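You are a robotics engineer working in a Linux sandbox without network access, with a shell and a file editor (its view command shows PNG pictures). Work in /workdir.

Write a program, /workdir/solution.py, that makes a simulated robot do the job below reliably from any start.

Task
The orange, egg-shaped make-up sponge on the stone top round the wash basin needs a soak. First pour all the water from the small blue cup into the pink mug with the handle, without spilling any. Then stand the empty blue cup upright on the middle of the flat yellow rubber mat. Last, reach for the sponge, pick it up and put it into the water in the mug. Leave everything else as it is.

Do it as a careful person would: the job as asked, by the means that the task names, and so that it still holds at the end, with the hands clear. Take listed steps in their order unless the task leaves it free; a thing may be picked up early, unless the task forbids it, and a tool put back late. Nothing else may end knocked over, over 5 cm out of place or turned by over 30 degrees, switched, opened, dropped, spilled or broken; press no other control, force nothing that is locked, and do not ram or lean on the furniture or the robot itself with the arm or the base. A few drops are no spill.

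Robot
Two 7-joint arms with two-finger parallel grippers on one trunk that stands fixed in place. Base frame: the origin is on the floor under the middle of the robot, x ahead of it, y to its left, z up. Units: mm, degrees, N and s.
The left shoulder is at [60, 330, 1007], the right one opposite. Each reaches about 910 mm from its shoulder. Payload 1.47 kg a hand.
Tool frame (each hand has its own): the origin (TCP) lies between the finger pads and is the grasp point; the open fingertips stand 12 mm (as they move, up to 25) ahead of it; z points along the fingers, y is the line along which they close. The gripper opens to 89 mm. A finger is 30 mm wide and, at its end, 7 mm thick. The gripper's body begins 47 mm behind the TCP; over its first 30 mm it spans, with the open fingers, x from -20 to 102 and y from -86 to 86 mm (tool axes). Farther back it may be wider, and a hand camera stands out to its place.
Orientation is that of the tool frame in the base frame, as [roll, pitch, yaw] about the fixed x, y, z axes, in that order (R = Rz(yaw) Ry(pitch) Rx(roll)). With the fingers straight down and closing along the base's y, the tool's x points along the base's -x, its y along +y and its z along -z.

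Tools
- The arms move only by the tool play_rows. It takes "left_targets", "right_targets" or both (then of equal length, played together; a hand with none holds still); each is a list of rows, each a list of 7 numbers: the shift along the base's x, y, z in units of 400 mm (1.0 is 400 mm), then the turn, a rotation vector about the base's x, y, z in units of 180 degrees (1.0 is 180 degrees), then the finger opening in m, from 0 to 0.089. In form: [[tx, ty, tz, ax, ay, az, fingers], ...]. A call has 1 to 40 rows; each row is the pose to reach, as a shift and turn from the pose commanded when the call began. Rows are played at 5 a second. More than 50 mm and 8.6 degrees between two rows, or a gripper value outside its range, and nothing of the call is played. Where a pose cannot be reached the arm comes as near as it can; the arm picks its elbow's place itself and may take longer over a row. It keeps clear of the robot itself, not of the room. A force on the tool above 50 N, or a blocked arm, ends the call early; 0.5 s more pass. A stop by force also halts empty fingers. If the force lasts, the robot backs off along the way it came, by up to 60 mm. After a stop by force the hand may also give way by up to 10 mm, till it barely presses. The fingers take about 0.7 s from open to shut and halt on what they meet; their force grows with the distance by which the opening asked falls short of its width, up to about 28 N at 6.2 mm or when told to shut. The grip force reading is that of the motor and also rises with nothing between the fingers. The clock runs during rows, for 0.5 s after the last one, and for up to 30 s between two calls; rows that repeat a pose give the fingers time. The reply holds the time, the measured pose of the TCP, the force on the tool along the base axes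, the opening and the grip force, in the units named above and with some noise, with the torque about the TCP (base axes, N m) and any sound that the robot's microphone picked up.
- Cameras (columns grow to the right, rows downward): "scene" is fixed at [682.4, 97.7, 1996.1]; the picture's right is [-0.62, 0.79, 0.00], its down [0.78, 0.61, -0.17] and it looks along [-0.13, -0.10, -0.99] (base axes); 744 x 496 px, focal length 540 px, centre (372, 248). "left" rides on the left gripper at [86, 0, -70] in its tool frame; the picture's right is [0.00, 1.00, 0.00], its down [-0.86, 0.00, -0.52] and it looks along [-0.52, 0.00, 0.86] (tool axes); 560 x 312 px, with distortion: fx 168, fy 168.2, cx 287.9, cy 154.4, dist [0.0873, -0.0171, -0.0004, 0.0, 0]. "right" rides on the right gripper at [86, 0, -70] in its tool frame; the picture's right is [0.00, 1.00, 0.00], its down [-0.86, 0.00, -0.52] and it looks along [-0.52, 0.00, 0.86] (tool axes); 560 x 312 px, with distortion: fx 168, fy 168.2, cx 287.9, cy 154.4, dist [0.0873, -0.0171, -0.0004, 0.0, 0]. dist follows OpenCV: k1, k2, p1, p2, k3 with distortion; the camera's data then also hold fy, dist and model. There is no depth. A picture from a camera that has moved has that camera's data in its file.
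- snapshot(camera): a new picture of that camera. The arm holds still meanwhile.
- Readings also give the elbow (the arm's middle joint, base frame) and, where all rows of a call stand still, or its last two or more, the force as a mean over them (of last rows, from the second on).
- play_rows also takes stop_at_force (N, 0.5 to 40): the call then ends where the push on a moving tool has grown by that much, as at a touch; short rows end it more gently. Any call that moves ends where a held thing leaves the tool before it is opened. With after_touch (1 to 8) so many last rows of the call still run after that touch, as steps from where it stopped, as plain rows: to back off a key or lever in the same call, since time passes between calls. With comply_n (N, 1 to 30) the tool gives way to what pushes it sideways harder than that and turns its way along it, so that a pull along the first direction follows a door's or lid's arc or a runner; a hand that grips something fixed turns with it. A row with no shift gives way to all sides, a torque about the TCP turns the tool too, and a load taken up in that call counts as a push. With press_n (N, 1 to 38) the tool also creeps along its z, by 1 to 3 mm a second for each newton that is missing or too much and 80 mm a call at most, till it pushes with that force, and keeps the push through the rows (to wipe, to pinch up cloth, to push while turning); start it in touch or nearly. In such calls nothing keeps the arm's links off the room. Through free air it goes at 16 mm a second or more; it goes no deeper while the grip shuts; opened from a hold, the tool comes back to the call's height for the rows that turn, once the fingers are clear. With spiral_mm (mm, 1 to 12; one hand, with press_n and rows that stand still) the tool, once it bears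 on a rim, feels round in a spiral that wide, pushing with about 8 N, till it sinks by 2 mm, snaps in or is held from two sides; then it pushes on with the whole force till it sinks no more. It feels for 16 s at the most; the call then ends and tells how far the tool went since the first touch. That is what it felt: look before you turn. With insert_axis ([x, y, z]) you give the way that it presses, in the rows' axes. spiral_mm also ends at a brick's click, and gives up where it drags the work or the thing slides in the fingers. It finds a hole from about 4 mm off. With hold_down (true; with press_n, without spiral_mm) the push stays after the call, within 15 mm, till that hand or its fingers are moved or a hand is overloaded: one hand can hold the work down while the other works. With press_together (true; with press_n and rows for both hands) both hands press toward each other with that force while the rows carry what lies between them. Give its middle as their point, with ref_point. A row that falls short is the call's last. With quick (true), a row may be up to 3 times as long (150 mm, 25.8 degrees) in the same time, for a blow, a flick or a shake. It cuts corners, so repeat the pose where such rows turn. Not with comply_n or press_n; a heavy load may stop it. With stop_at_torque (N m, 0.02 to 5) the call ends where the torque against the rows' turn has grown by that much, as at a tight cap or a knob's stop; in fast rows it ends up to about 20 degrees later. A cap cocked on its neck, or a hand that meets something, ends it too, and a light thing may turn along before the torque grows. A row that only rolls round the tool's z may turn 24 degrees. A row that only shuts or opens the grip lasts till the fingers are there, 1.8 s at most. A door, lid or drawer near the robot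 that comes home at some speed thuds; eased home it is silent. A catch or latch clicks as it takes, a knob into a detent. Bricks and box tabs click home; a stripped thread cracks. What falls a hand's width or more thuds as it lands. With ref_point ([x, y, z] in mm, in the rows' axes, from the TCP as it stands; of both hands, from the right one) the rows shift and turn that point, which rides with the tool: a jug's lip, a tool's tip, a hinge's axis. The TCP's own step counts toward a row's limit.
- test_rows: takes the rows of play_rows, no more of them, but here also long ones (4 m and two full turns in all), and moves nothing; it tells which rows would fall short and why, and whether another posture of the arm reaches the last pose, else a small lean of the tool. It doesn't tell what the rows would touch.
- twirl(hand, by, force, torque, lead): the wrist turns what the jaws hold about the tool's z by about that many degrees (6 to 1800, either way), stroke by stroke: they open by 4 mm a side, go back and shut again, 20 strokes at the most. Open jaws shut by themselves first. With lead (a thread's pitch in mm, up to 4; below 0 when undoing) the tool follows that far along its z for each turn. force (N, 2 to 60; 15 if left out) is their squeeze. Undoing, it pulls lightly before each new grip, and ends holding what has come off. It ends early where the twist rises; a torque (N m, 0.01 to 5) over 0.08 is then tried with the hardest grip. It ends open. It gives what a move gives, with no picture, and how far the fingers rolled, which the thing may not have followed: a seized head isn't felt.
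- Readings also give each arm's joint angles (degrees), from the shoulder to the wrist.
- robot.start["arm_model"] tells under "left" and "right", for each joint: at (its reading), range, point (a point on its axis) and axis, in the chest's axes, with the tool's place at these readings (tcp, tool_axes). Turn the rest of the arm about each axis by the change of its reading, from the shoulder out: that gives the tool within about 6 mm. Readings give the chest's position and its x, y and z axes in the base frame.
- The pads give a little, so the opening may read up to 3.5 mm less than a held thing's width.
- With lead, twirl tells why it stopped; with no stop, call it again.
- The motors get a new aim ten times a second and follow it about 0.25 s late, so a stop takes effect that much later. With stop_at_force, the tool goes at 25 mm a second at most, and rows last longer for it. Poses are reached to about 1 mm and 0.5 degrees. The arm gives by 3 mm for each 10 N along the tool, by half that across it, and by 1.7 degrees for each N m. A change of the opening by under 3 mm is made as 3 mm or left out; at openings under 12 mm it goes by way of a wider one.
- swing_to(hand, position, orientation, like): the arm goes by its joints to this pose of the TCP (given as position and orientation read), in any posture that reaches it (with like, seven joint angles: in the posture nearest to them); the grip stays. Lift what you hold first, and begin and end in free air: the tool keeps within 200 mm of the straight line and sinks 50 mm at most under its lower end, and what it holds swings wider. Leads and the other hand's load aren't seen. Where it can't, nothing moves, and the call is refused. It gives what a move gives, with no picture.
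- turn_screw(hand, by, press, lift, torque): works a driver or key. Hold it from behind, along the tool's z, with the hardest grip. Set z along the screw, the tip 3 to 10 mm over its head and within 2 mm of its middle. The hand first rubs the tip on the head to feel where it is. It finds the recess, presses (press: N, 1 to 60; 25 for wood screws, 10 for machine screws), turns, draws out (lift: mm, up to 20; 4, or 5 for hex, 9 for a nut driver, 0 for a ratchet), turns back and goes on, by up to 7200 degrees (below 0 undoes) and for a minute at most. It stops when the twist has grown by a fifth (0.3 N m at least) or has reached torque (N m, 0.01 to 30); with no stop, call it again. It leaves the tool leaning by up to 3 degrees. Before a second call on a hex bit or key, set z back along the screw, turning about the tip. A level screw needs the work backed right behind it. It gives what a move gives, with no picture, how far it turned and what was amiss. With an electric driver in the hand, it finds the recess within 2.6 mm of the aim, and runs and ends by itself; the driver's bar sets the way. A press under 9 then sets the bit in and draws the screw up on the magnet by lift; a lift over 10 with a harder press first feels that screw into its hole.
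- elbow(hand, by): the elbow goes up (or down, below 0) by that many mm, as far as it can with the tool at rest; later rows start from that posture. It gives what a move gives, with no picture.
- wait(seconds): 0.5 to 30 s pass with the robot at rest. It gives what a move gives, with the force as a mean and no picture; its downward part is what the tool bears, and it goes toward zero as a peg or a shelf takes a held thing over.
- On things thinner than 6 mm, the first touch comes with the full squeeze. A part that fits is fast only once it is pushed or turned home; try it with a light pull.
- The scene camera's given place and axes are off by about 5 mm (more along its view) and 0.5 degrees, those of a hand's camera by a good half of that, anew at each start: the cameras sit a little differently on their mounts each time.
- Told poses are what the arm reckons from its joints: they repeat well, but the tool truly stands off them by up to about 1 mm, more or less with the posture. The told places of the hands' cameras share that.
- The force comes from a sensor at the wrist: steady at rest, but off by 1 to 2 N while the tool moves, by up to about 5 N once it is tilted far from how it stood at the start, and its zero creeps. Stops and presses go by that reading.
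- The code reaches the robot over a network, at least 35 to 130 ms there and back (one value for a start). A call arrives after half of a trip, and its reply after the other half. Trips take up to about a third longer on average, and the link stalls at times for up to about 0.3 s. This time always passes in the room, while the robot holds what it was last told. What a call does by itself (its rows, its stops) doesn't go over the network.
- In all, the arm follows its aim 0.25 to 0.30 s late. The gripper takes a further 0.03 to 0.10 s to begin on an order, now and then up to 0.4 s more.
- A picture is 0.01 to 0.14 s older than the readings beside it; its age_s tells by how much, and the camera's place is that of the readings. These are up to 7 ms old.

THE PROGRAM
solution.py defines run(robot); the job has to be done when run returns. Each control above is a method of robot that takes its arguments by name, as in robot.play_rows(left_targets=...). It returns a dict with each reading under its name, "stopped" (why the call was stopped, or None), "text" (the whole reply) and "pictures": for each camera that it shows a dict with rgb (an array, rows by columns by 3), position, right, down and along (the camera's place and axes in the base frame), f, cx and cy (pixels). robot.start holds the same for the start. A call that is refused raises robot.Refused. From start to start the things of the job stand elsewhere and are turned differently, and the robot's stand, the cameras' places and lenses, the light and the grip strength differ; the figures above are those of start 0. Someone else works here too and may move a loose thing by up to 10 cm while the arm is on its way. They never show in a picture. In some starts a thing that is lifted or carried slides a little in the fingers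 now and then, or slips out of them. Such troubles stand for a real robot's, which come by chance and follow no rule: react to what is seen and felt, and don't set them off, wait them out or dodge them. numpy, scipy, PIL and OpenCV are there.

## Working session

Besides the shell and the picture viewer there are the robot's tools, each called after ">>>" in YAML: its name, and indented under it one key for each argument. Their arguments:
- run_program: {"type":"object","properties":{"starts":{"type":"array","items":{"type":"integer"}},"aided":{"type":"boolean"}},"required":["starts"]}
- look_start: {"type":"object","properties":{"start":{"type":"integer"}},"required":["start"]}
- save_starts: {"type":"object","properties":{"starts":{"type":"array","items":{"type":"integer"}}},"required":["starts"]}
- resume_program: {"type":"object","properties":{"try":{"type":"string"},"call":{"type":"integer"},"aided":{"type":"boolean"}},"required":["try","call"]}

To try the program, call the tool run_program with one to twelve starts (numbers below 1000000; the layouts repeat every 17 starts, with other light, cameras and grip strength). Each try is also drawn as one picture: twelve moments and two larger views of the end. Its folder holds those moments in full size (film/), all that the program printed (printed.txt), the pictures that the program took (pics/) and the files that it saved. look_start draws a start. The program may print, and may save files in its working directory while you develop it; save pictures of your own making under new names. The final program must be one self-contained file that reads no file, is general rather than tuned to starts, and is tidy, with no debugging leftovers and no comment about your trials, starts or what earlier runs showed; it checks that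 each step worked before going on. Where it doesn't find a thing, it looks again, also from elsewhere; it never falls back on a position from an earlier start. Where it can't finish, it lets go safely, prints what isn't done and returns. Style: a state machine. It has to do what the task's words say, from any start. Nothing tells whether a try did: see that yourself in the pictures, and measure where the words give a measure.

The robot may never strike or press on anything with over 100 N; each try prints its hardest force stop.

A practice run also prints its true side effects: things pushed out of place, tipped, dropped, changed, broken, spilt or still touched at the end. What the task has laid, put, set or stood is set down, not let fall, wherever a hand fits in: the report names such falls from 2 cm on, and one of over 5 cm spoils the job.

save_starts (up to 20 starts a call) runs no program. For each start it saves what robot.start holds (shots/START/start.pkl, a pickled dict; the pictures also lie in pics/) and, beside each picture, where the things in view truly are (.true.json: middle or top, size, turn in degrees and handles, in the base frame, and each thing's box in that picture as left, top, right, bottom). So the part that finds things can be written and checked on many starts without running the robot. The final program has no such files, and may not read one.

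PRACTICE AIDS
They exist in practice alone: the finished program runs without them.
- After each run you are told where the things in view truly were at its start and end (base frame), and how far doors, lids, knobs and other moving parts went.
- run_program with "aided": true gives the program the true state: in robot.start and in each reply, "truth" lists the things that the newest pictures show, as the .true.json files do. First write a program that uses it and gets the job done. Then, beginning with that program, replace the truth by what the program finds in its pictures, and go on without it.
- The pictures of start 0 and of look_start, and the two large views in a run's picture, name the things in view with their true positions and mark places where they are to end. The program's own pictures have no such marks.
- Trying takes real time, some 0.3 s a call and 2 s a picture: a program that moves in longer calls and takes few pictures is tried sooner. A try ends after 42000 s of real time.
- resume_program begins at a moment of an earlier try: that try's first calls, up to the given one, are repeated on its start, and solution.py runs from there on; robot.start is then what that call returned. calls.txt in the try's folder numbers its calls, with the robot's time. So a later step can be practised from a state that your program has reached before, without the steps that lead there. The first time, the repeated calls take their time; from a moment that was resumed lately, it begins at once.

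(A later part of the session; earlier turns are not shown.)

```bash
cd /workdir; ls; ls runs | tail -20; wc -l src/*.py; cat tools/build.sh; cat tools/debug.py
```

```text
__pycache__
exp.py
final.py
pics
runs
shots
solution.py
src
start0
tools
view
007_start34
008_start16
008_start33
008_start50
009_start21
009_start4
010_start0
010_start102
010_start119
010_start136
010_start153
010_start17
010_start34
010_start51
010_start68
010_start85
011_start170
012_start170
013_start170
013_start171
   88 src/a_head.py
  195 src/b_vision.py
   65 src/c_hand_vision.py
  181 src/d_arm.py
  144 src/e_plan.py
  375 src/f_job.py
 1048 total
#!/bin/bash
cd /workdir; cat src/[a-f]_*.py > final.py
if [ "$1" = final ]; then cp final.py solution.py; else cat final.py tools/debug.py $1 > solution.py; fi
python3 -m py_compile solution.py && wc -l solution.py


# ---- development logging (not part of the final program)
np.set_printoptions(precision=1, suppress=True, linewidth=200)
def _wrap(cls, name, fmt):
    old = getattr(cls, name)
    def new(self, *a, **k):
        r = old(self, *a, **k)
        t = fmt(self, a, k, r)
        if t: LOG.write(t + "\n"); LOG.flush()
        return r
    new.__name__ = name
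    setattr(cls, name, new)
LOG = open("log.txt", "w")
_wrap(View, "find", lambda s, a, k, r: "   find %s %s: %s" % (a[0].name, "scene" if s.focal[0] > 300 else "hand", r and "%s yaw %.0f s%.2f" % (r.point[:2], r.yaw, r.score)))
_wrap(Arm, "grip", lambda s, a, k, r: "   grip %.0f -> %.1f %.1fN at %s F%s" % (a[0], s.opening, s.squeeze, s.pose.point, s._reading("force")))
_wrap(Arm, "move", lambda s, a, k, r: "   move t%.0f %s q%s %s" % (s.readings["time"], s.pose.point, np.degrees(s.joints).round().astype(int), "TOUCH" if r else ""))
_wrap(Arm, "_calibrate", lambda s, a, k, r: "   cal %s %s" % (s.hand, s.camera_shift) if s.opening > 87 else None)
_wrap(Job, "check_cup", lambda s, a, k, r: "   held d%s tilt %.1f slide %.1f open %.1f %.0fN" % (CUP_AS_TAKEN.axes.T @ (s.held.point - CUP_AS_TAKEN.point), turn_between(CUP_AS_TAKEN.axes, s.held.axes)[1], r, s.arm.opening, s.arm.squeeze))
_wrap(Job, "note", lambda s, a, k, r: "   handle %s" % r.yaw if a[0] is MUG else None)
for _n in "begin choose take_cup pour put_cup_back stand_cup take_sponge soak recover".split():
    _wrap(Job, _n, lambda s, a, k, r, _n=_n: "END %s (%s) t%.0f" % (_n, s.arm.hand, s.arm.readings["time"]))
def _fn(name, fmt):
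    old = globals()[name]
    def new(*a):
        r = old(*a); LOG.write("   %s %s\n" % (name, fmt(r))); LOG.flush(); return r
    globals()[name] = new
_fn("plan_pour", lambda r: r and (round(r.heading), r.spout, r.sweep))
_fn("share_with_colour", lambda r: "%.2f" % r)
_fn("water_shows", str)
```

```bash
cd /workdir; cat src/a_head.py src/b_vision.py src/c_hand_vision.py
```

```text
"""Pour the blue cup into the pink mug, stand the cup on the yellow mat, soak the sponge.

The scene camera finds the things roughly and the hand cameras find them exactly, each
time just before a hand acts on them. Lengths are in mm, angles in degrees.
"""
import itertools
from collections import Counter, namedtuple

import cv2
import numpy as np
from scipy.optimize import least_squares
from scipy.spatial.transform import Rotation

TOP = 804.0                                  # height of the stone top
AREA = ((450.0, 1100.0), (-620.0, 540.0))    # x and y that are searched, short of the mirror
UP = np.array([0.0, 0.0, 1.0])

Pose = namedtuple("Pose", "point axes")


# ---------------------------------------------------------------- geometry

def turn(vector):
    """Rotation matrix of a rotation vector in degrees."""
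    return Rotation.from_rotvec(vector, degrees=True).as_matrix()


def turn_between(first, second):
    """Rotation vector in degrees that takes the first axes to the second."""
    return Rotation.from_matrix(second @ first.T).as_rotvec(degrees=True)


def level(heading):
    """Horizontal unit vector(s) with this heading."""
    angle = np.radians(heading)
    return np.stack([np.cos(angle), np.sin(angle), np.zeros_like(angle)], -1)


def heading_of(vector):
    return np.degrees(np.arctan2(vector[..., 1], vector[..., 0]))


def apart(first, second):
    """Horizontal distance between two points."""
    return float(np.hypot(*(first - second)[:2]))


def at_height(point, height):
    return np.array([point[0], point[1], height])


def tool_axes(heading, pitch):
    """Fingers pointing this far below the horizontal, closing level, the camera on top."""
    return turn(UP * heading) @ turn([0, 90 + pitch, 0]) @ turn(UP * 180)


def compose(frame, pose):
    """A pose that is given in a frame, told in that frame's parent."""
    return Pose(frame.point + frame.axes @ pose.point, frame.axes @ pose.axes)


def carrier(wanted, held):
    """The tool pose that brings a thing, held so in the tool frame, to the wanted pose."""
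    axes = wanted.axes @ held.axes.T
    return Pose(wanted.point - axes @ held.point, axes)


def backed(pose, distance, rise=0.0):
    """The pose drawn back along the fingers and then raised."""
    return Pose(pose.point - distance * pose.axes[:, 2] + rise * UP, pose.axes)


def lifted(pose, height):
    """The pose raised to this height, if it is lower."""
    return Pose(at_height(pose.point, max(height, pose.point[2])), pose.axes)


def span(first, second):
    """Distance and angle between two poses."""
    return np.array([np.linalg.norm(second.point - first.point),
                     np.linalg.norm(turn_between(first.axes, second.axes))])


def between(first, second, shares):
    """Poses at these shares of the straight way from one pose to another."""
    shift, swing = second.point - first.point, turn_between(first.axes, second.axes)
    return [Pose(first.point + k * shift, turn(k * swing) @ first.axes) for k in shares]


# ---------------------------------------------------------------- vision

Colour = namedtuple("Colour", "hue hue_width faintest strongest glare")
Place = namedtuple("Place", "point yaw score")   # point: the middle of the thing's foot


def ramp(values, zero, one):
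    return np.clip((values - zero) / (one - zero), 0, 1)


def grid_over_top(step, height, margin=0):
    x, y = np.meshgrid(*(np.arange(low + margin, high - margin, step) for low, high in AREA))
    return np.stack([x, y, np.full_like(x, height)], -1)


class View:
    """A picture with its camera model, white-balanced on the grey top."""

    def __init__(self, picture, eye_shift=0.0):
        self.eye = np.array(picture["position"], float) + eye_shift
        self.axes = np.array([picture[key] for key in ("right", "down", "along")], float)
        self.focal = np.array([picture["f"], picture.get("fy", picture["f"])], float)
        self.centre = np.array([picture["cx"], picture["cy"]], float) - 0.5
        self.lens = np.array(picture.get("dist", [0] * 5), float)
        rgb = cv2.GaussianBlur(np.asarray(picture["rgb"], np.float32), (0, 0), 0.7)
        self.hue, self.saturation, self.value = cv2.split(
            cv2.cvtColor(rgb / self._colour_cast(rgb), cv2.COLOR_RGB2HSV))
        self.saturation[rgb.min(2) > 225] = 0
        self.glare = ramp(rgb[..., 0], 240, 250)

    def _colour_cast(self, rgb):
        smooth = cv2.GaussianBlur(rgb, (0, 0), 2)
        grey = self.sample(smooth, grid_over_top(8, TOP, margin=70)).reshape(-1, 3)
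        grey = grey[(grey.min(1) > np.maximum(30, 0.55 * grey.max(1))) & (grey.max(1) < 245)]
        if len(grey) < 50:
            return np.ones(3, np.float32)
        return np.median(grey / grey[:, 1:2], axis=0).astype(np.float32)

    def pixels(self, points):
        """Where points lie in the picture; outside it if the lens can't show them."""
        local = (points - self.eye) @ self.axes.T
        flat = local[..., :2] / np.maximum(local[..., 2:], 1e-3)
        square = np.sum(flat ** 2, -1, keepdims=True)
        k1, k2, _, _, k3 = self.lens
        bent = flat * (1 + square * (k1 + square * (k2 + square * k3)))
        return np.where(square < 4.5, self.centre + self.focal * bent, -100)

    def sample(self, image, points):
        """The image's values at a table of points (rows, columns, xyz); 0 outside it."""
        return cv2.remap(image, self.pixels(points).astype(np.float32), None, cv2.INTER_LINEAR)

    def _tint(self, colour):
        """Whether each pixel may have this colour. Overexposed red shifts towards yellow."""
        off = (self.hue - colour.hue + 180) % 360 - 180
        off = np.maximum(-off, off - colour.glare * self.glare)
        return (ramp(off, 1.4 * colour.hue_width, colour.hue_width) * ramp(self.value, 20, 40)
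                * ramp(self.saturation, colour.strongest + 0.1, colour.strongest))

    def mask(self, colour):
        """How surely each pixel has this colour, from 0 to 1."""
        return self._tint(colour) * ramp(self.saturation, 0.6 * colour.faintest, colour.faintest)

    def chroma(self, colour):
        """How much of this colour each pixel has: blur doesn't shift this image's edges."""
        return self._tint(colour) * self.saturation * self.value

    def find(self, thing, base=TOP, near=None, within=160):
        """The best match of the thing's outline, standing at this height, or None."""
        mask = self.mask(thing.colour)
        grid = grid_over_top(3, base + thing.height / 2)
        patches = (self.sample(mask, grid) > 0.5).astype(np.uint8)
        _, _, stats, middles = cv2.connectedComponentsWithStats(patches)
        seeds = [at_height(grid[int(row), int(column)], base)
                 for size, (column, row) in sorted(zip(stats[1:, 4], middles[1:].tolist()))
                 if size >= thing.least_patch]
        if near is not None:
            seeds = [seed for seed in seeds if apart(seed, near) < within + 60]
        places = [self._match(mask, thing, seed) for seed in seeds[-12:]]
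        places = [place for place in places if place.score >= thing.least_score
                  and (near is None or apart(place.point, near) < within)]
        if not places:
            return None
        point, yaw, score = max(places, key=lambda place: place.score)

        def outline(change):
            edge, outward = thing.outline(point[None] + [*change[:2], 0], yaw + change[2:], self.eye)
            return edge[0], outward[0]

        change = self.fit_edges(self.chroma(thing.colour), outline, np.zeros(3), [20, 20, 30])
        return Place(point + [*change[:2], 0], yaw + change[2], score)

    def _match(self, mask, thing, seed):
        """Slide and turn the outline round the seed till it encloses the most colour."""
        gap = max(3.0, 1.8 * np.linalg.norm(seed - self.eye) / self.focal[0])
        shifts = np.linspace(-thing.span, thing.span, thing.trials)
        trials = np.array(list(itertools.product(shifts, shifts, thing.yaws)))
        points = seed + trials * [1, 1, 0]
        edge, outward = thing.outline(points, trials[:, 2], self.eye)
        scores = np.mean(self.sample(mask, edge - min(gap, thing.border) * outward)
                         - self.sample(mask, edge + max(gap, thing.border) * outward), 1)
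        best = np.argmax(scores)
        return Place(points[best], trials[best, 2], float(scores[best]))

    def fit_edges(self, image, outline, guess, leeway, reaches=(9, 6, 4, 4)):
        """The values, near the guess, for which outline(values) lies where the image falls off."""
        values = np.array(guess, float)
        for reach in reaches:
            edge, outward = outline(values)
            offsets = np.linspace(-reach, reach, 41)
            profile = self.sample(image, edge[:, None] + offsets[:, None] * outward[:, None])
            fall = profile[:, :-6] - profile[:, 6:]
            weight = ramp(fall.max(1), 0, np.percentile(fall.max(1), 60) + 1e-3)
            target = self.pixels(edge + offsets[fall.argmax(1) + 3, None] * outward)
            across = self.pixels(edge + outward) - self.pixels(edge)
            across /= np.linalg.norm(across, axis=1, keepdims=True) + 1e-9

            def misfit(trial):
                miss = np.sum((self.pixels(outline(trial)[0]) - target) * across, 1)
                return np.r_[weight * miss, (trial - guess) / leeway]

            values = least_squares(misfit, values, loss="cauchy", f_scale=1.5, max_nfev=15).x
        return values


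class Vessel:
    """A tapered cup or mug; with a bore, its inside has another colour than its rim."""

    span, trials, yaws, least_patch, border = 60, 35, [0.0], 12, 2.5

    def __init__(self, name, colour, radius, foot, height, least_score, bore=None):
        self.name, self.colour, self.least_score = name, colour, least_score
        self.radius, self.foot, self.height, self.bore = radius, foot, height, bore

    def radius_at(self, share):
        return self.foot + (self.radius - self.foot) * share

    def outline(self, points, _, eye):
        """For each place, the edges that the eye sees and their outward directions."""
        away = points - eye
        cone = self.radius_at(-away[:, 2:] / self.height)
        side = np.degrees(np.arccos(np.clip(-cone / np.hypot(away[:, :1], away[:, 1:2]), -1, 1)))
        wall = np.linspace(0.15, 0.9, 6)
        wall_shows = side < 150
        wall_angles = np.where(wall_shows, side, 160 * wall)
        wall_shares = np.where(wall_shows, wall, 1)
        angles = np.hstack([side * np.linspace(-1, 1, 28), wall_angles, -wall_angles,
                            180 + (180 - side) * np.linspace(-0.8, 0.8, 6)])
        shares = np.hstack([np.ones((len(points), 28)), wall_shares, wall_shares,
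                            np.where(side < 180, np.zeros(6), 1)])[..., None]
        outward = level(heading_of(away)[:, None] + angles)
        edge = points[:, None] + outward * self.radius_at(shares) + UP * self.height * shares
        if self.bore is None:
            return edge, outward
        inward = np.broadcast_to(level(np.arange(0, 360, 12.0)), (len(points), 30, 3))
        mouth = points[:, None] + UP * self.height - self.bore * inward
        return np.hstack([edge, mouth]), np.hstack([outward, inward])


class Mat:
    name, colour = "yellow mat", Colour(50, 9, 0.45, 0.8, 10)
    size, height = np.array([190.0, 146.0]), 4.0
    span, trials, yaws, border = 56, 15, np.arange(0, 180, 6.0), 8
    least_patch, least_score = 400, 0.45

    def outline(self, points, yaws, _):
        along = np.linspace(-0.9, 0.9, 14)
        outward = np.repeat([[1, 0], [-1, 0], [0, 1], [0, -1]], len(along), 0)
        edge = (outward + outward[:, ::-1] * np.tile(along, 4)[:, None]) * self.size / 2
        axes = np.stack([level(yaws), level(yaws + 90)], 1)
        return points[:, None] + UP * self.height + edge @ axes, outward @ axes


class Sponge:
    name, colour = "sponge", Colour(22, 8, 0.3, 0.65, 30)
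    half_axes, height = np.array([25.5, 20.5, 19.0]), 34.0
    span, trials, yaws, border = 15, 11, np.arange(0, 180, 15.0), 4
    least_patch, least_score = 30, 0.55

    def outline(self, points, yaws, eye):
        middle = points + UP * self.height / 2
        axes = np.stack([level(yaws), level(yaws + 90), np.broadcast_to(UP, points.shape)], 1)
        sight = np.einsum("nij,nj->ni", axes, eye - middle) / self.half_axes
        across = np.cross(sight, [1, 0, 0])
        frame = np.stack([across, np.cross(sight, across)], 1)
        frame /= np.linalg.norm(frame, axis=2, keepdims=True)
        edge = (level(np.arange(0, 360, 10.0))[:, :2] @ frame * self.half_axes) @ axes
        return middle[:, None] + edge, edge / np.linalg.norm(edge, axis=2, keepdims=True)


CUP = Vessel("blue cup", Colour(186, 21, 0.38, 1.0, 0), 30.0, 23.5, 60.0, 0.45)
MUG = Vessel("pink mug", Colour(3, 18, 0.14, 0.33, 0), 40.0, 37.0, 115.0, 0.35, bore=35.0)
MAT = Mat()
SPONGE = Sponge()


def handle_heading(view, mug):
    """Which way the mug's handle points, or None if it doesn't stand out."""
    headings, mask = np.arange(0, 360, 6.0), view.mask(MUG.colour)
    bars = mug + UP * (MUG.height - 15) + level(headings)[:, None] * np.linspace(50, 72, 6)[:, None]
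    aside = 14 * level(headings + 90)[:, None]
    scores = np.mean(view.sample(mask, bars) - np.maximum(view.sample(mask, bars + aside),
                                                          view.sample(mask, bars - aside)), 1)
    return headings[np.argmax(scores)] if scores.max() > 0.3 else None


def finger_outline(opening):
    """Edges of the two open fingertips as the hand camera sees them, in the tool frame."""
    corners = np.array([[15, 8.9, -12], [15, 7.5, 10.3], [15, 0, 10.3], [-14, 0, 9.9],
                        [-14.3, 0, -14]]) + [0, opening / 2, 0]
    counts = (8, 3, 7, 8)
    edge = np.vstack([np.linspace(first, second, count + 2)[1:-1]
                      for first, second, count in zip(corners, corners[1:], counts)])
    outward = np.repeat([[0, 1, 0], [0, 0, 1], [0, -1, 0], [0, -1, 0]], counts, 0)
    return np.vstack([edge, edge * [1, -1, 1]]), np.vstack([outward, outward * [1, -1, 1]])


def camera_offset(view, brightness, tool, opening):
    """How far a hand camera sits from its told place (tool frame), by the dark open fingers."""
    edge, outward = finger_outline(opening)
    edge, outward = tool.point + edge @ tool.axes.T, outward @ tool.axes.T
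    shifts = np.array(list(itertools.product(np.arange(-12, 13, 2.0), repeat=3)))
    trials, light = edge - shifts[:, None], np.log(brightness + 5)
    contrast = view.sample(light, trials + 2 * outward) - view.sample(light, trials - 2 * outward)
    guess = shifts[np.argmax(np.clip(contrast, -0.5, 0.5).mean(1))]
    shift = view.fit_edges(-brightness, lambda shift: (edge - shift, outward), guess, 20, (3, 2.5, 2.5))
    return shift @ tool.axes


def cup_in_hand(view, tool, expected):
    """The held cup's pose in the tool frame (its point: the rim's middle), or None."""
    ring = level(np.arange(0, 360, 6.0))

    def pose(change):
        return Pose(expected.point + change[:3], turn([0, change[3], 0]) @ expected.axes)

    def outline(change):
        rim = compose(tool, pose(change))
        return rim.point + CUP.radius * ring @ rim.axes.T, ring @ rim.axes.T

    change = view.fit_edges(view.chroma(CUP.colour), outline, np.zeros(4), [20, 5, 20, 8],
                            (16, 12, 8, 4, 4))
    edge, outward = outline(change)
    inside, outside = view.sample(view.mask(CUP.colour), edge + [[[-3]], [[3]]] * outward)
    return pose(change) if np.mean(inside - outside) > 0.6 else None


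def water_shows(view, rim):
    """Whether water greys the far wall of the held cup, just above its bottom."""
    heights = np.linspace(8, 14, 5)[:, None, None]
    wall = (level(np.linspace(-50, 50, 15)) * (CUP.radius_at(heights / CUP.height) - 2)
            + UP * (heights - CUP.height))
    return np.median(view.sample(view.saturation, rim.point + wall @ rim.axes.T)) < 0.5


def share_with_colour(view, colour, middle, radius):
    """How much of a ball round this point, as the view sees it, has the colour."""
    disc = np.linspace(0.2, 1, 5)[:, None, None] * level(np.arange(0, 360, 15.0))
    return float(view.sample(view.mask(colour), middle + radius * disc @ view.axes).mean())
```

```bash
cd /workdir; cat src/d_arm.py src/e_plan.py
```

```text
# ---------------------------------------------------------------- arms

OPEN = 89.0
REST_HEADING = {"left": 20.0, "right": 3.0}


class Setback(Exception):
    """A step went wrong and may be tried again."""


class Chain:
    """An arm's kinematics, to foresee whether and how it follows a path."""

    ELBOW_BEND = (42, 174)      # neither stretched nor folded up
    ELBOW_LEAST = (-15, -430)   # x and y: there are walls behind the robot and on its right

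    def __init__(self, start, hand):
        model = start["arm_model"][hand]
        chest = Pose(np.array(start["chest position"]), np.array(start["chest axes"]).T)
        self.zero = np.radians(model["at"])
        self.limits = np.radians(np.array(model["range"]) + [4, -4]).T
        self.limits[:, 3] = np.radians(self.ELBOW_BEND)
        self.points = chest.point + np.array(model["point"]) @ chest.axes.T
        self.axes = np.array(model["axis"]) @ chest.axes.T
        self.axes /= np.linalg.norm(self.axes, axis=1, keepdims=True)
        self.tool = compose(chest, Pose(np.array(model["tcp"]), np.array(model["tool_axes"]).T))

    def forward(self, joints):
        """The tool's pose, and a point on and the axis of each joint."""
        turns = Rotation.from_rotvec(self.axes * (joints - self.zero)[:, None]).as_matrix()
        link, points, axes = Pose(np.zeros(3), np.eye(3)), [], []
        for point, axis, rotation in zip(self.points, self.axes, turns):
            points.append(link.point + link.axes @ point)
            axes.append(link.axes @ axis)
            link = compose(link, Pose(point - rotation @ point, rotation))
        return compose(link, self.tool), np.array(points), np.array(axes)

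    def step_to(self, pose, joints):
        """Joints that reach a nearby pose with the least motion, or None."""
        for _ in range(8):
            tool, points, axes = self.forward(joints)
            error = np.r_[(pose.point - tool.point) / 300,
                          np.radians(turn_between(tool.axes, pose.axes))]
            if np.linalg.norm(error) < 2e-3:
                in_range = np.all((self.limits[0] < joints) & (joints < self.limits[1]))
                return joints if in_range and np.all(points[3, :2] > self.ELBOW_LEAST) else None
            jacobian = np.hstack([np.cross(axes, tool.point - points) / 300, axes]).T
            joints = joints + jacobian.T @ np.linalg.solve(
                jacobian @ jacobian.T + 1e-3 * np.eye(6), error)
        return None

    def follow(self, joints, waypoints):
        """The joints at each waypoint of a path of straight legs, or None if it can't be done."""
        pose, postures = self.forward(joints)[0], []
        for waypoint in waypoints:
            count = int(np.max(span(pose, waypoint) / [35, 9])) + 1
            for pose in between(pose, waypoint, np.arange(1, count + 1) / count):
                before, joints = joints, self.step_to(pose, joints)
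                if joints is None or np.abs(joints - before).max() > np.radians(30):
                    return None
            postures.append(joints)
        return np.array(postures)

    def plain_posture(self, pose):
        """Joints for a pose that points away from the shoulder: elbow up, nothing twisted."""
        heading = heading_of(pose.point - self.points[0]) * self.axes[0, 2]
        pitch = np.degrees(np.arctan2(-pose.axes[2, 2], pose.axes[2, 0]))
        postures = self.follow(np.radians([heading, 15, 0, 125, 0, pitch - 50, 0]), [pose])
        return None if postures is None else postures[-1]


class Arm:
    """One arm with its gripper and camera."""

    def __init__(self, robot, hand):
        self.robot, self.hand = robot, hand
        self.readings = dict(robot.start)
        self.chain = Chain(robot.start, hand)
        self.shoulder = self.chain.points[0]
        heading = REST_HEADING[hand]
        self.rest = Pose(at_height(self.shoulder + 330 * level(heading), 1120), tool_axes(heading, 100))
        self.command = min(OPEN, self.opening)
        self.brightest, self.camera_shift = 0, np.zeros(3)
        self._calibrate(robot.start["pictures"].get(hand))

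    def _call(self, control, **arguments):
        reply = control(**arguments)
        self.readings.update(reply)
        return reply

    def _reading(self, name):
        return self.readings[f"{self.hand}_{name}"]

    @property
    def pose(self):
        axes = Rotation.from_euler("xyz", self._reading("orientation"), degrees=True).as_matrix()
        return Pose(np.array(self._reading("position"), float), axes)

    @property
    def joints(self):
        return np.radians(self._reading("joint angles"))

    @property
    def opening(self):
        return self._reading("opening")

    @property
    def squeeze(self):
        return self._reading("grasp_force")

    def heading_to(self, point):
        return float(heading_of(point - self.shoulder))

    def first_path(self, paths, what):
        """The first of these paths that the arm can follow from where it is."""
        for path in paths:
            if self.chain.follow(self.joints, path) is not None:
                return path
        raise Setback(f"the {self.hand} arm can't reach {what}")

    def play(self, poses, **options):
        """Play poses as rows. Tells whether a touch that was asked for ended them."""
        for first in range(0, len(poses), 40):
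            start = self.pose
            rows = [[*map(float, (pose.point - start.point) / 400),
                     *map(float, turn_between(start.axes, pose.axes) / 180), self.command / 1000]
                    for pose in poses[first:first + 40]]
            reply = self._call(self.robot.play_rows, **{f"{self.hand}_targets": rows}, **options)
            stopped = reply["stopped"]
            if stopped and "stop_at_force" in options and "force" in stopped:
                return True
            if stopped:
                raise Setback(stopped)
            if np.any(span(self.pose, poses[first + len(rows) - 1]) > [8, 5]):
                raise Setback(f"the {self.hand} hand fell short of its aim")
        return False

    def move(self, *waypoints, speed=200.0, rate=38.0, **options):
        """Go through waypoints in straight legs, easing in and out of each."""
        poses, pose = [], self.pose
        for waypoint in waypoints:
            extent = span(pose, waypoint)
            if np.any(extent > 0.5):
                count = max(2, int(np.ceil(2.5 * np.pi * np.max(extent / [speed, rate]))))
                shares = (1 - np.cos(np.pi * np.arange(1, count + 1) / count)) / 2
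                poses += between(pose, waypoint, shares)
                pose = waypoint
        return self.play(poses, **options)

    def grip(self, opening):
        self.command = opening
        self.play([self.pose] * 3)

    def wait(self, seconds):
        self._call(self.robot.wait, seconds=seconds)

    def swing(self, pose):
        """Go by the joints, through free air, to a plain posture."""
        posture = self.chain.plain_posture(pose)
        if posture is None:
            raise Setback(f"the {self.hand} arm has no posture for its aim")
        if np.abs(posture - self.joints).max() > np.radians(3):
            angles = Rotation.from_matrix(pose.axes).as_euler("xyz", degrees=True)
            reply = self._call(self.robot.swing_to, hand=self.hand, position=pose.point.tolist(),
                               orientation=angles.tolist(), like=np.degrees(posture).tolist())
            if reply["stopped"]:
                raise Setback(reply["stopped"])

    def look(self):
        picture = self._call(self.robot.snapshot, camera=self.hand)["pictures"][self.hand]
        self._calibrate(picture)
        return View(picture, self.pose.axes @ self.camera_shift)

    def _calibrate(self, picture):
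        """Every new background behind the fully open fingers makes their outline plainer."""
        if picture is not None and self.opening > OPEN - 1.5:
            view = View(picture)
            self.brightest = np.maximum(self.brightest, view.value)
            self.camera_shift = camera_offset(view, self.brightest, self.pose, self.opening)


# ---------------------------------------------------------------- planning

RIM = TOP + MUG.height
CARRY_HEIGHT = RIM + 50      # of the TCP: whatever the hand holds then clears the mug
HANDLE_REACH = 80.0          # from the mug's axis
SWERVES = (0, 15, -15, 30, -30, 45, -45, 60, -60)

CUP_PITCH = 25.0
CUP_GRIP_HEIGHT = 31.0
CUP_AS_TAKEN = Pose(tool_axes(0, CUP_PITCH).T @ UP * (CUP.height - CUP_GRIP_HEIGHT),
                    tool_axes(0, CUP_PITCH).T)

SPONGE_OPENING, SPONGE_SQUEEZED = 60.0, 24.0
SPONGE_AHEAD = 13.0          # of the TCP, so that it is held near the fingertips
RELEASES = ((34, 39), (6, 47), (-3, 60))   # depth of the fingertips in the mug, opening that fits
POUR_STEP = 5.0


def tip_reach(opening):
    """How far the fingertips stand ahead of the TCP."""
    return float(np.interp(opening, [0, 30, 55, OPEN], [25, 23.5, 20, 12]))


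def gripper_points(opening):
    """Points on the outside of the fingers, the body and the camera, in the tool frame."""
    half, tip = opening / 2, tip_reach(opening)
    sections = [(15, half + 7, tip), (15, half + 13, tip - 20), (10, half + 17, tip - 46),
                (12, half + 33, tip - 61), (20, min(half + 50, 86), tip - 68), (38, 52, -60),
                (38, 52, -100)]
    points = [(width * x, reach * y, z) for width, reach, z in sections
              for x in (-1, 1) for y in (-1, 0, 1)]
    points += [(x, y, -68) for x in (60, 82, 104) for y in (-13, 13)]
    points += [(-55, y, -85) for y in (-30, 0, 30)]
    return np.array(points)


def clearance(poses, opening, middle, radius, height):
    """The gripper's least distance, over these poses, from an upright cylinder."""
    shape = gripper_points(opening)
    points = np.vstack([pose.point + shape @ pose.axes.T for pose in poses])
    sideways = np.linalg.norm(points[:, :2] - middle[:2], axis=1) - radius
    return float(np.maximum(sideways, points[:, 2] - height).min())


def crowding(pose, opening, mug):
    """A cost for coming in to this pose near the mug; infinite if that would touch it.

    The mug's yaw is its handle's heading; where that is unknown, all sides are shunned.
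    """
    way_in = [backed(pose, distance) for distance in (0, 25, 50, 75, 110)]
    room = clearance(way_in, opening, mug.point, MUG.radius, RIM)
    if mug.yaw is None:
        intrusion = 6 - clearance(way_in, opening, mug.point, HANDLE_REACH, RIM - 8)
    else:
        handle = mug.point + (HANDLE_REACH - 22) * level(mug.yaw)
        room = min(room, clearance(way_in, opening, handle, 22, RIM - 8))
        intrusion = 14 - room
    return np.inf if room < 6 else 3 * max(0, intrusion)


def cup_poses(arm, foot, held, mug):
    """Tool poses at which the held cup stands upright on this point, the best first."""
    rim, heading = foot + UP * CUP.height, arm.heading_to(foot)
    poses = [carrier(Pose(rim, turn(UP * (heading + swerve))), held) for swerve in SWERVES]
    costs = [abs(swerve) + crowding(pose, OPEN, mug) for swerve, pose in zip(SWERVES, poses)]
    return [poses[i] for i in np.argsort(costs, kind="stable") if np.isfinite(costs[i])]


def sponge_width(sponge, closing):
    """The sponge's width along the line on which the fingers close."""
    axes = np.array([level(sponge.yaw), level(sponge.yaw + 90), UP])
    return 2 * float(np.linalg.norm(SPONGE.half_axes * (axes @ closing)))


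def sponge_poses(arm, sponge, mug):
    """Tool poses that take the sponge, the best first: upright and across its waist."""
    middle, heading = sponge.point + UP * SPONGE.height / 2, arm.heading_to(sponge.point)
    leans = [np.zeros(3)] + [tilt * level(heading - 90 + swerve) for tilt in (12, 24, 36, 48, 60)
                             for swerve in (0, 20, -20, 40, -40, 90, -90, 180)]
    options = []
    for lean, twist in itertools.product(leans, range(0, 360, 15)):
        axes = turn(lean) @ tool_axes(sponge.yaw + twist, 90)
        slope = np.degrees(np.arcsin(abs(axes[2, 1])))
        point = middle - SPONGE_AHEAD * axes[:, 2]
        lowest = min((point + gripper_points(opening) @ axes.T)[:, 2].min()
                     for opening in (SPONGE_OPENING, SPONGE_SQUEEZED))
        pose = backed(Pose(point, axes), max(0, TOP + 3 - lowest) / -axes[2, 2])
        shortfall = np.linalg.norm(pose.point - point)
        if slope > 22 or shortfall > 7:
            continue
        roll = abs((sponge.yaw + twist - heading + 180) % 360 - 180)
        cost = (0.4 * np.linalg.norm(lean) + slope + 3 * shortfall + 0.05 * roll
                + 6 * (sponge_width(sponge, axes[:, 1]) - 2 * SPONGE.half_axes[1])
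                + crowding(pose, SPONGE_OPENING, mug))
        options.append((cost, pose))
    return [pose for cost, pose in sorted(options, key=lambda pair: pair[0]) if np.isfinite(cost)]


class Pour:
    """A way to tip the cup over the mug.

    The water leaves between the fingers, a little to one side (spout), and the hand turns
    about the vertical meanwhile (sweep), which keeps the wrist away from its pole.
    """

    START, END = 5.0, 108.0
    LIP_SHORT = 8.0           # of the mug's axis, as the stream carries on
    LIP_HEIGHT = ([0, 20, 45, 70, 90, 110], [80, 76, 58, 36, 22, 20])   # over the rim, by tilt

    def __init__(self, mug, held, heading, spout, sweep):
        self.mug, self.held = mug, held
        self.heading, self.spout, self.sweep = heading, spout, sweep

    def pose(self, tilt):
        heading = self.heading + self.sweep * tilt
        axes = turn(UP * heading) @ turn(tilt * level(self.spout + 90))
        lip = (at_height(self.mug, RIM + np.interp(tilt, *self.LIP_HEIGHT))
               - self.LIP_SHORT * level(heading + self.spout))
        return carrier(Pose(lip - CUP.radius * axes @ level(self.spout), axes), self.held)

    def poses(self, step):
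        """One even motion that eases in: a stream that stalls runs down the cup's outside."""
        tilts, stride = [self.START], 0.0
        while tilts[-1] < self.END:
            stride = min(step, stride + 1.4)
            tilts.append(min(self.END, tilts[-1] + stride))
        return [self.pose(tilt) for tilt in tilts]


def plan_pour(arm, joints, mug, held):
    """The pour that the arm can follow most evenly from this posture, or None."""
    best, least, tilts = None, 2.4, np.linspace(Pour.START, Pour.END, 15)
    for spout, side, swerve in itertools.product((28, 40), (1, -1), (-20, 0, 20)):
        for sweep in (0, 0.15, 0.3, 0.45, 0.6):
            pour = Pour(mug, held, arm.heading_to(mug) + side * swerve, side * spout, side * sweep)
            postures = arm.chain.follow(joints, [pour.pose(tilt) for tilt in tilts])
            if postures is not None:
                haste = np.degrees(np.abs(np.diff(postures, axis=0))).max() / (tilts[1] - tilts[0])
                cost = haste + 0.03 * (spout - 28)
                if cost < least:
                    best, least = pour, cost
    return best
```

```bash
cd /workdir; cat src/f_job.py
```

```text
# ---------------------------------------------------------------- the job

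STEPS = ("pour the water into the mug", "stand the cup on the mat", "put the sponge into the mug")
POURED, STOOD, SOAKED = STEPS
STANDOFF = 70.0        # along the fingers, for the last look before a grasp
HOVER = 20.0           # of the cup over its place, for the last look before it is set down
SWING_HEIGHT = 1000.0
TRIES = 5              # setbacks in one state before the job is given up


class Job:
    """The state machine: each state acts, checks what it did and returns the next state."""

    def __init__(self, robot):
        self.robot = robot
        self.left, self.right = Arm(robot, "left"), Arm(robot, "right")
        self.arm = self.right       # the arm at work
        self.holding = None         # the thing in its fingers
        self.held = CUP_AS_TAKEN    # how the cup sits in them
        self.places = {}
        self.done = set()

    def run(self):
        state, setbacks, visits = self.begin, Counter(), Counter()
        while state is not None:
            visits[state] += 1
            try:
                state = state()
            except (Setback, self.robot.Refused) as trouble:
                print(f"{state.__name__}: {trouble}")
                setbacks[state] += 1
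                state = None if setbacks[state] >= TRIES else self.recover
            if visits[state] >= 4 * TRIES:
                state = None
        self.finish()

    # ------------------------------------------------------------ states

    def begin(self):
        for arm in (self.left, self.right):
            arm.swing(arm.rest)
        return self.choose

    def choose(self):
        """With both hands empty and at rest, pick the next step and the arm for it."""
        scene = self.scene()
        if SOAKED in self.done and STOOD in self.done:
            return None
        mug = self.locate(MUG, scene)
        if POURED not in self.done:
            self.arm = self.right if self.pours_with_ease(self.right, mug.point) else self.left
        elif STOOD not in self.done:
            self.arm = self.right
        else:
            self.arm = self.left
            self.locate(SPONGE, scene)
            return self.take_sponge
        self.locate(MAT, scene)
        self.locate(CUP, scene)
        return self.take_cup

    def take_cup(self):
        arm = self.arm
        self.hover(CUP, pitch=40, short=60)
        self.close_in(CUP, lambda cup: cup_poses(arm, cup.point, CUP_AS_TAKEN, self.places[MUG]))
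        arm.grip(2 * CUP.radius + 1)
        arm.grip(2 * CUP.radius - 10)
        self.holding, self.held = CUP, CUP_AS_TAKEN
        self.check_cup()
        arm.move(backed(arm.pose, 0, 25), speed=60)
        self.check_cup()
        return self.stand_cup if POURED in self.done else self.pour

    def pour(self):
        arm = self.arm
        self.track(MUG, lambda mug: self.carrying_poses(mug, [-150, 0, 0]))
        self.check_cup()
        pour = plan_pour(arm, arm.joints, self.places[MUG].point, self.held)
        if pour is None:
            return self.put_cup_back
        start = pour.pose(pour.START)
        arm.move(start, speed=120)
        if not self.is_still_there(MUG) or self.check_cup(arm.look()) > 4:
            return self.pour
        arm.play(pour.poses(step=POUR_STEP))
        arm.wait(2)
        arm.play(pour.poses(step=6)[::-1])
        view = arm.look()
        self.check_cup(view)
        if water_shows(view, compose(arm.pose, self.held)):
            raise Setback("there is water left in the cup")
        self.done.add(POURED)
        return self.stand_cup if arm is self.right else self.put_cup_back

    def put_cup_back(self):
        """Set the cup down where it was, for the other hand."""
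        self.bring_cup_over(self.places[CUP].point)
        self.set_cup_down()
        self.park()
        return self.choose

    def stand_cup(self):
        mat = self.track(MAT, lambda mat: self.carrying_poses(mat, [-110, 180, 0]))
        self.bring_cup_over(mat.point + UP * MAT.height)
        if not self.is_still_there(MAT):
            return self.stand_cup
        self.set_cup_down()
        view = self.arm.look()
        cup, mat = view.find(CUP, TOP + MAT.height, mat.point), view.find(MAT, near=mat.point)
        if cup is None or mat is None or apart(cup.point, mat.point) > 12:
            raise Setback("the cup doesn't stand on the middle of the mat")
        self.done.add(STOOD)
        self.park()
        return self.choose

    def take_sponge(self):
        arm = self.arm
        self.hover(SPONGE, pitch=60, short=90)
        arm.grip(SPONGE_OPENING)
        self.close_in(SPONGE, lambda sponge: sponge_poses(arm, sponge, self.places[MUG]))
        arm.grip(SPONGE_SQUEEZED)
        self.holding = SPONGE
        arm.move(backed(arm.pose, STANDOFF), speed=80)
        self.check_sponge(arm.look())
        return self.soak

    def soak(self):
        arm = self.arm
        mug = self.track(MUG, self.poses_over_mug).point
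        self.check_sponge(arm.look())
        axes = arm.pose.axes
        mouth = Pose(at_height(mug, RIM), axes)
        for depth, opening in RELEASES:
            arm.move(backed(mouth, 0, tip_reach(SPONGE_SQUEEZED) + 25), speed=60)
            arm.move(backed(mouth, tip_reach(opening) - depth), speed=25, stop_at_force=3)
            arm.grip(opening)
            arm.wait(0.7)
            arm.grip(SPONGE_SQUEEZED)
            arm.move(backed(mouth, 0, tip_reach(SPONGE_SQUEEZED) + 25), speed=60)
            if not self.sponge_is_held(arm.look()):
                break
        else:
            raise Setback("the sponge doesn't leave the fingers")
        self.holding = None
        self.check_soaked()
        self.done.add(SOAKED)
        self.park()
        return self.choose

    def recover(self):
        """After a setback, go on with what is in the hand, or begin the step anew."""
        arm = self.arm
        arm.wait(1)
        if self.holding is CUP and self.cup_is_gripped():
            self.rise(CARRY_HEIGHT)
            return self.stand_cup if POURED in self.done else self.pour
        if self.holding is SPONGE and self.sponge_is_held(arm.look()):
            self.rise(CARRY_HEIGHT)
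            return self.soak
        self.holding = None
        self.park()
        return self.begin

    def finish(self):
        """Let go of what is still held where it came from, and say what isn't done."""
        try:
            if self.holding is CUP:
                self.bring_cup_over(self.places[CUP].point)
                self.set_cup_down()
            elif self.holding is SPONGE:
                self.set_sponge_down()
            self.park()
        except (Setback, self.robot.Refused) as trouble:
            print(f"finish: {trouble}")
        for step in STEPS:
            print(f"{'done' if step in self.done else 'NOT DONE'}: {step}")

    # ------------------------------------------------------------ looking

    def scene(self):
        return View(self.robot.snapshot(camera="scene")["pictures"]["scene"])

    def note(self, thing, place, view):
        if thing is MUG:
            place = place._replace(yaw=handle_heading(view, place.point))
        self.places[thing] = place
        return place

    def locate(self, thing, scene):
        """Find a thing anywhere on the top; what the scene camera misses, the hands look for."""
        place = scene.find(thing)
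        if place is not None:
            return self.note(thing, place, scene)
        for arm, heading in ((self.left, -5), (self.right, 10), (self.left, -35), (self.right, 35)):
            arm.swing(Pose(at_height(arm.shoulder + 560 * level(heading), 1080), tool_axes(heading, 45)))
            view = arm.look()
            place = view.find(thing)
            arm.swing(arm.rest)
            if place is not None:
                return self.note(thing, place, view)
        raise Setback(f"the {thing.name} is nowhere to be seen")

    def inspect(self, thing):
        """Find a thing with the hand camera, and tell how far it is from where it was thought."""
        before = self.places[thing]
        place = self.arm.look().find(thing, near=before.point)
        if place is None:
            scene = self.scene()
            place = scene.find(thing)
            if place is None or apart(place.point, before.point) < 25:
                raise Setback(f"the {thing.name} doesn't show in the hand camera")
        if thing is MUG:
            place = place._replace(yaw=before.yaw if apart(place.point, before.point) < 25 else None)
        self.places[thing] = place
        return apart(place.point, before.point)

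    def is_still_there(self, thing):
        """For a thing that the hand hides: whether neither camera sees it somewhere else."""
        for view, tolerance in ((self.scene(), 35), (self.arm.look(), 12)):
            place = view.find(thing, near=self.places[thing].point)
            if place is not None and apart(place.point, self.places[thing].point) > tolerance:
                self.note(thing, place, view)
                return False
        return True

    def cup_is_gripped(self):
        return self.arm.opening > 2 * CUP.foot + 5 and self.arm.squeeze > 6

    def check_cup(self, view=None):
        """See how the cup sits in the fingers now; tells how far it has slid."""
        held = cup_in_hand(view or self.arm.look(), self.arm.pose, self.held)
        if held is None or not self.cup_is_gripped():
            raise Setback("the cup isn't in the hand as it should be")
        slide, self.held = span(self.held, held)[0], held
        return slide

    def sponge_is_held(self, view):
        between_tips = backed(self.arm.pose, -SPONGE_AHEAD).point
        return share_with_colour(view, SPONGE.colour, between_tips, 10) > 0.4

    def check_sponge(self, view):
        if not self.sponge_is_held(view):
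            raise Setback("the sponge isn't in the hand")

    def check_soaked(self):
        """Look straight down into the mug."""
        arm, mug = self.arm, self.places[MUG].point
        heading = arm.heading_to(mug)
        above = Pose(at_height(mug - 45 * level(heading), CARRY_HEIGHT), tool_axes(heading, 60))
        arm.move(*self.way_to([above], "the mug"))
        view = arm.look()
        place = view.find(MUG, near=mug)
        if place is None or share_with_colour(view, SPONGE.colour, place.point + UP * 25, 22) < 0.3:
            raise Setback("the sponge doesn't show in the mug")

    # ------------------------------------------------------------ moving

    def way_to(self, goals, what, then=lambda goal: []):
        """A path over the mug's height to the first goal in reach, with what is to follow."""
        here = self.arm.pose

        def path(goal):
            if apart(here.point, goal.point) < 30:
                return [goal, *then(goal)]
            return [lifted(here, CARRY_HEIGHT), lifted(goal, CARRY_HEIGHT), goal, *then(goal)]

        return self.arm.first_path(map(path, goals), what)

    def rise(self, height):
        """Straight up; near the end of its reach the hand also draws back."""
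        here = self.arm.pose
        inward = -level(self.arm.heading_to(here.point))
        goals = [lifted(Pose(here.point + shift * inward, here.axes), height) for shift in (0, 40, -40, 90)]
        reached = [goal for goal in goals if self.arm.chain.follow(self.arm.joints, [goal]) is not None]
        self.arm.move((reached or goals)[0])

    def park(self):
        self.rise(SWING_HEIGHT)
        self.arm.grip(OPEN)
        self.arm.swing(self.arm.rest)

    def hover(self, thing, pitch, short):
        """Swing the empty hand to a place above and short of the thing, and look at it."""
        arm, point = self.arm, self.places[thing].point
        heading, reach = arm.heading_to(point), np.clip(apart(point, arm.shoulder) - short, 500, 700)
        arm.swing(Pose(at_height(arm.shoulder + reach * level(heading), SWING_HEIGHT),
                       tool_axes(heading, pitch)))
        self.inspect(thing)

    def track(self, thing, viewpoints):
        """Go and look at a thing until it is seen where it was expected."""
        for _ in range(TRIES):
            self.arm.move(*self.way_to(viewpoints(self.places[thing].point), f"the {thing.name}"),
                          speed=150)
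            if self.inspect(thing) < 25:
                return self.places[thing]
        raise Setback(f"the {thing.name} doesn't stay in one place")

    def close_in(self, thing, grasps):
        """Bring the open fingers round a thing, following it if it is moved meanwhile."""
        arm = self.arm
        for _ in range(TRIES):
            before = self.places[thing]
            *way, grasp = self.way_to([backed(grasp, STANDOFF) for grasp in grasps(before)],
                                      f"the {thing.name}", lambda goal: [backed(goal, -STANDOFF)])
            arm.move(*way)
            if self.inspect(thing) > 10:
                continue
            grasp = Pose(grasp.point + self.places[thing].point - before.point, grasp.axes)
            arm.move(backed(grasp, STANDOFF), grasp, speed=90)
            try:
                if self.inspect(thing) < 7:
                    return
            except Setback:
                arm.move(backed(grasp, STANDOFF))
                raise
            arm.move(backed(grasp, STANDOFF))
        raise Setback(f"the {thing.name} doesn't stay in one place")

    def pours_with_ease(self, arm, mug):
        """Whether the arm could pour even if the mug stood a little farther off."""
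        heading = arm.heading_to(mug)
        ready = Pose(at_height(arm.shoulder + 550 * level(heading), CARRY_HEIGHT),
                     tool_axes(heading, CUP_PITCH))
        posture = arm.chain.plain_posture(ready)
        return (posture is not None
                and plan_pour(arm, posture, mug + 40 * level(heading), CUP_AS_TAKEN) is not None)

    def carrying_poses(self, point, offset):
        """Poses, the cup upright, from which the hand camera sees past the cup to this point."""
        turns = [turn(UP * (self.arm.heading_to(point) + swerve)) for swerve in SWERVES]
        return [Pose(at_height(point + axes @ offset, CARRY_HEIGHT), axes @ self.held.axes.T)
                for axes in turns]

    def poses_over_mug(self, mug):
        heading = self.arm.heading_to(mug)
        mouths = [Pose(at_height(mug, RIM), tool_axes(heading, 90 - lean)) for lean in range(0, 50, 5)]
        return [backed(mouth, 70) for mouth in mouths]

    def bring_cup_over(self, foot):
        """Hold the cup upright, a little above this point."""
        self.check_cup()
        for _ in range(TRIES):
            goals = cup_poses(self.arm, foot, self.held, self.places[MUG])
            *way, _, _ = self.way_to([backed(goal, 0, HOVER) for goal in goals], "the cup's place",
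                                     lambda goal: [backed(goal, 0, -HOVER), backed(goal, 80, -HOVER)])
            self.arm.move(*way, speed=150)
            if self.check_cup() < 3:
                return
        raise Setback("the cup keeps sliding in the fingers")

    def set_cup_down(self):
        """Lower the cup till it is borne, let go and draw back."""
        arm = self.arm
        if not arm.move(backed(arm.pose, 0, -HOVER - 10), speed=20, stop_at_force=3):
            raise Setback("nothing bears the cup")
        arm.grip(OPEN)
        self.holding = None
        arm.move(backed(arm.pose, 80), speed=120)

    def set_sponge_down(self):
        arm = self.arm
        goals = sponge_poses(arm, self.places[SPONGE], self.places[MUG])
        *way, down = self.way_to([backed(goal, STANDOFF) for goal in goals], "the sponge's place",
                                 lambda goal: [backed(goal, -STANDOFF)])
        arm.move(*way)
        arm.move(down, speed=25, stop_at_force=3)
        arm.grip(SPONGE_OPENING)
        self.holding = None
        arm.move(backed(arm.pose, STANDOFF))


def run(robot):
    Job(robot).run()
```

```bash
cd /workdir; tools/build.sh
```

```text
1078 solution.py
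```

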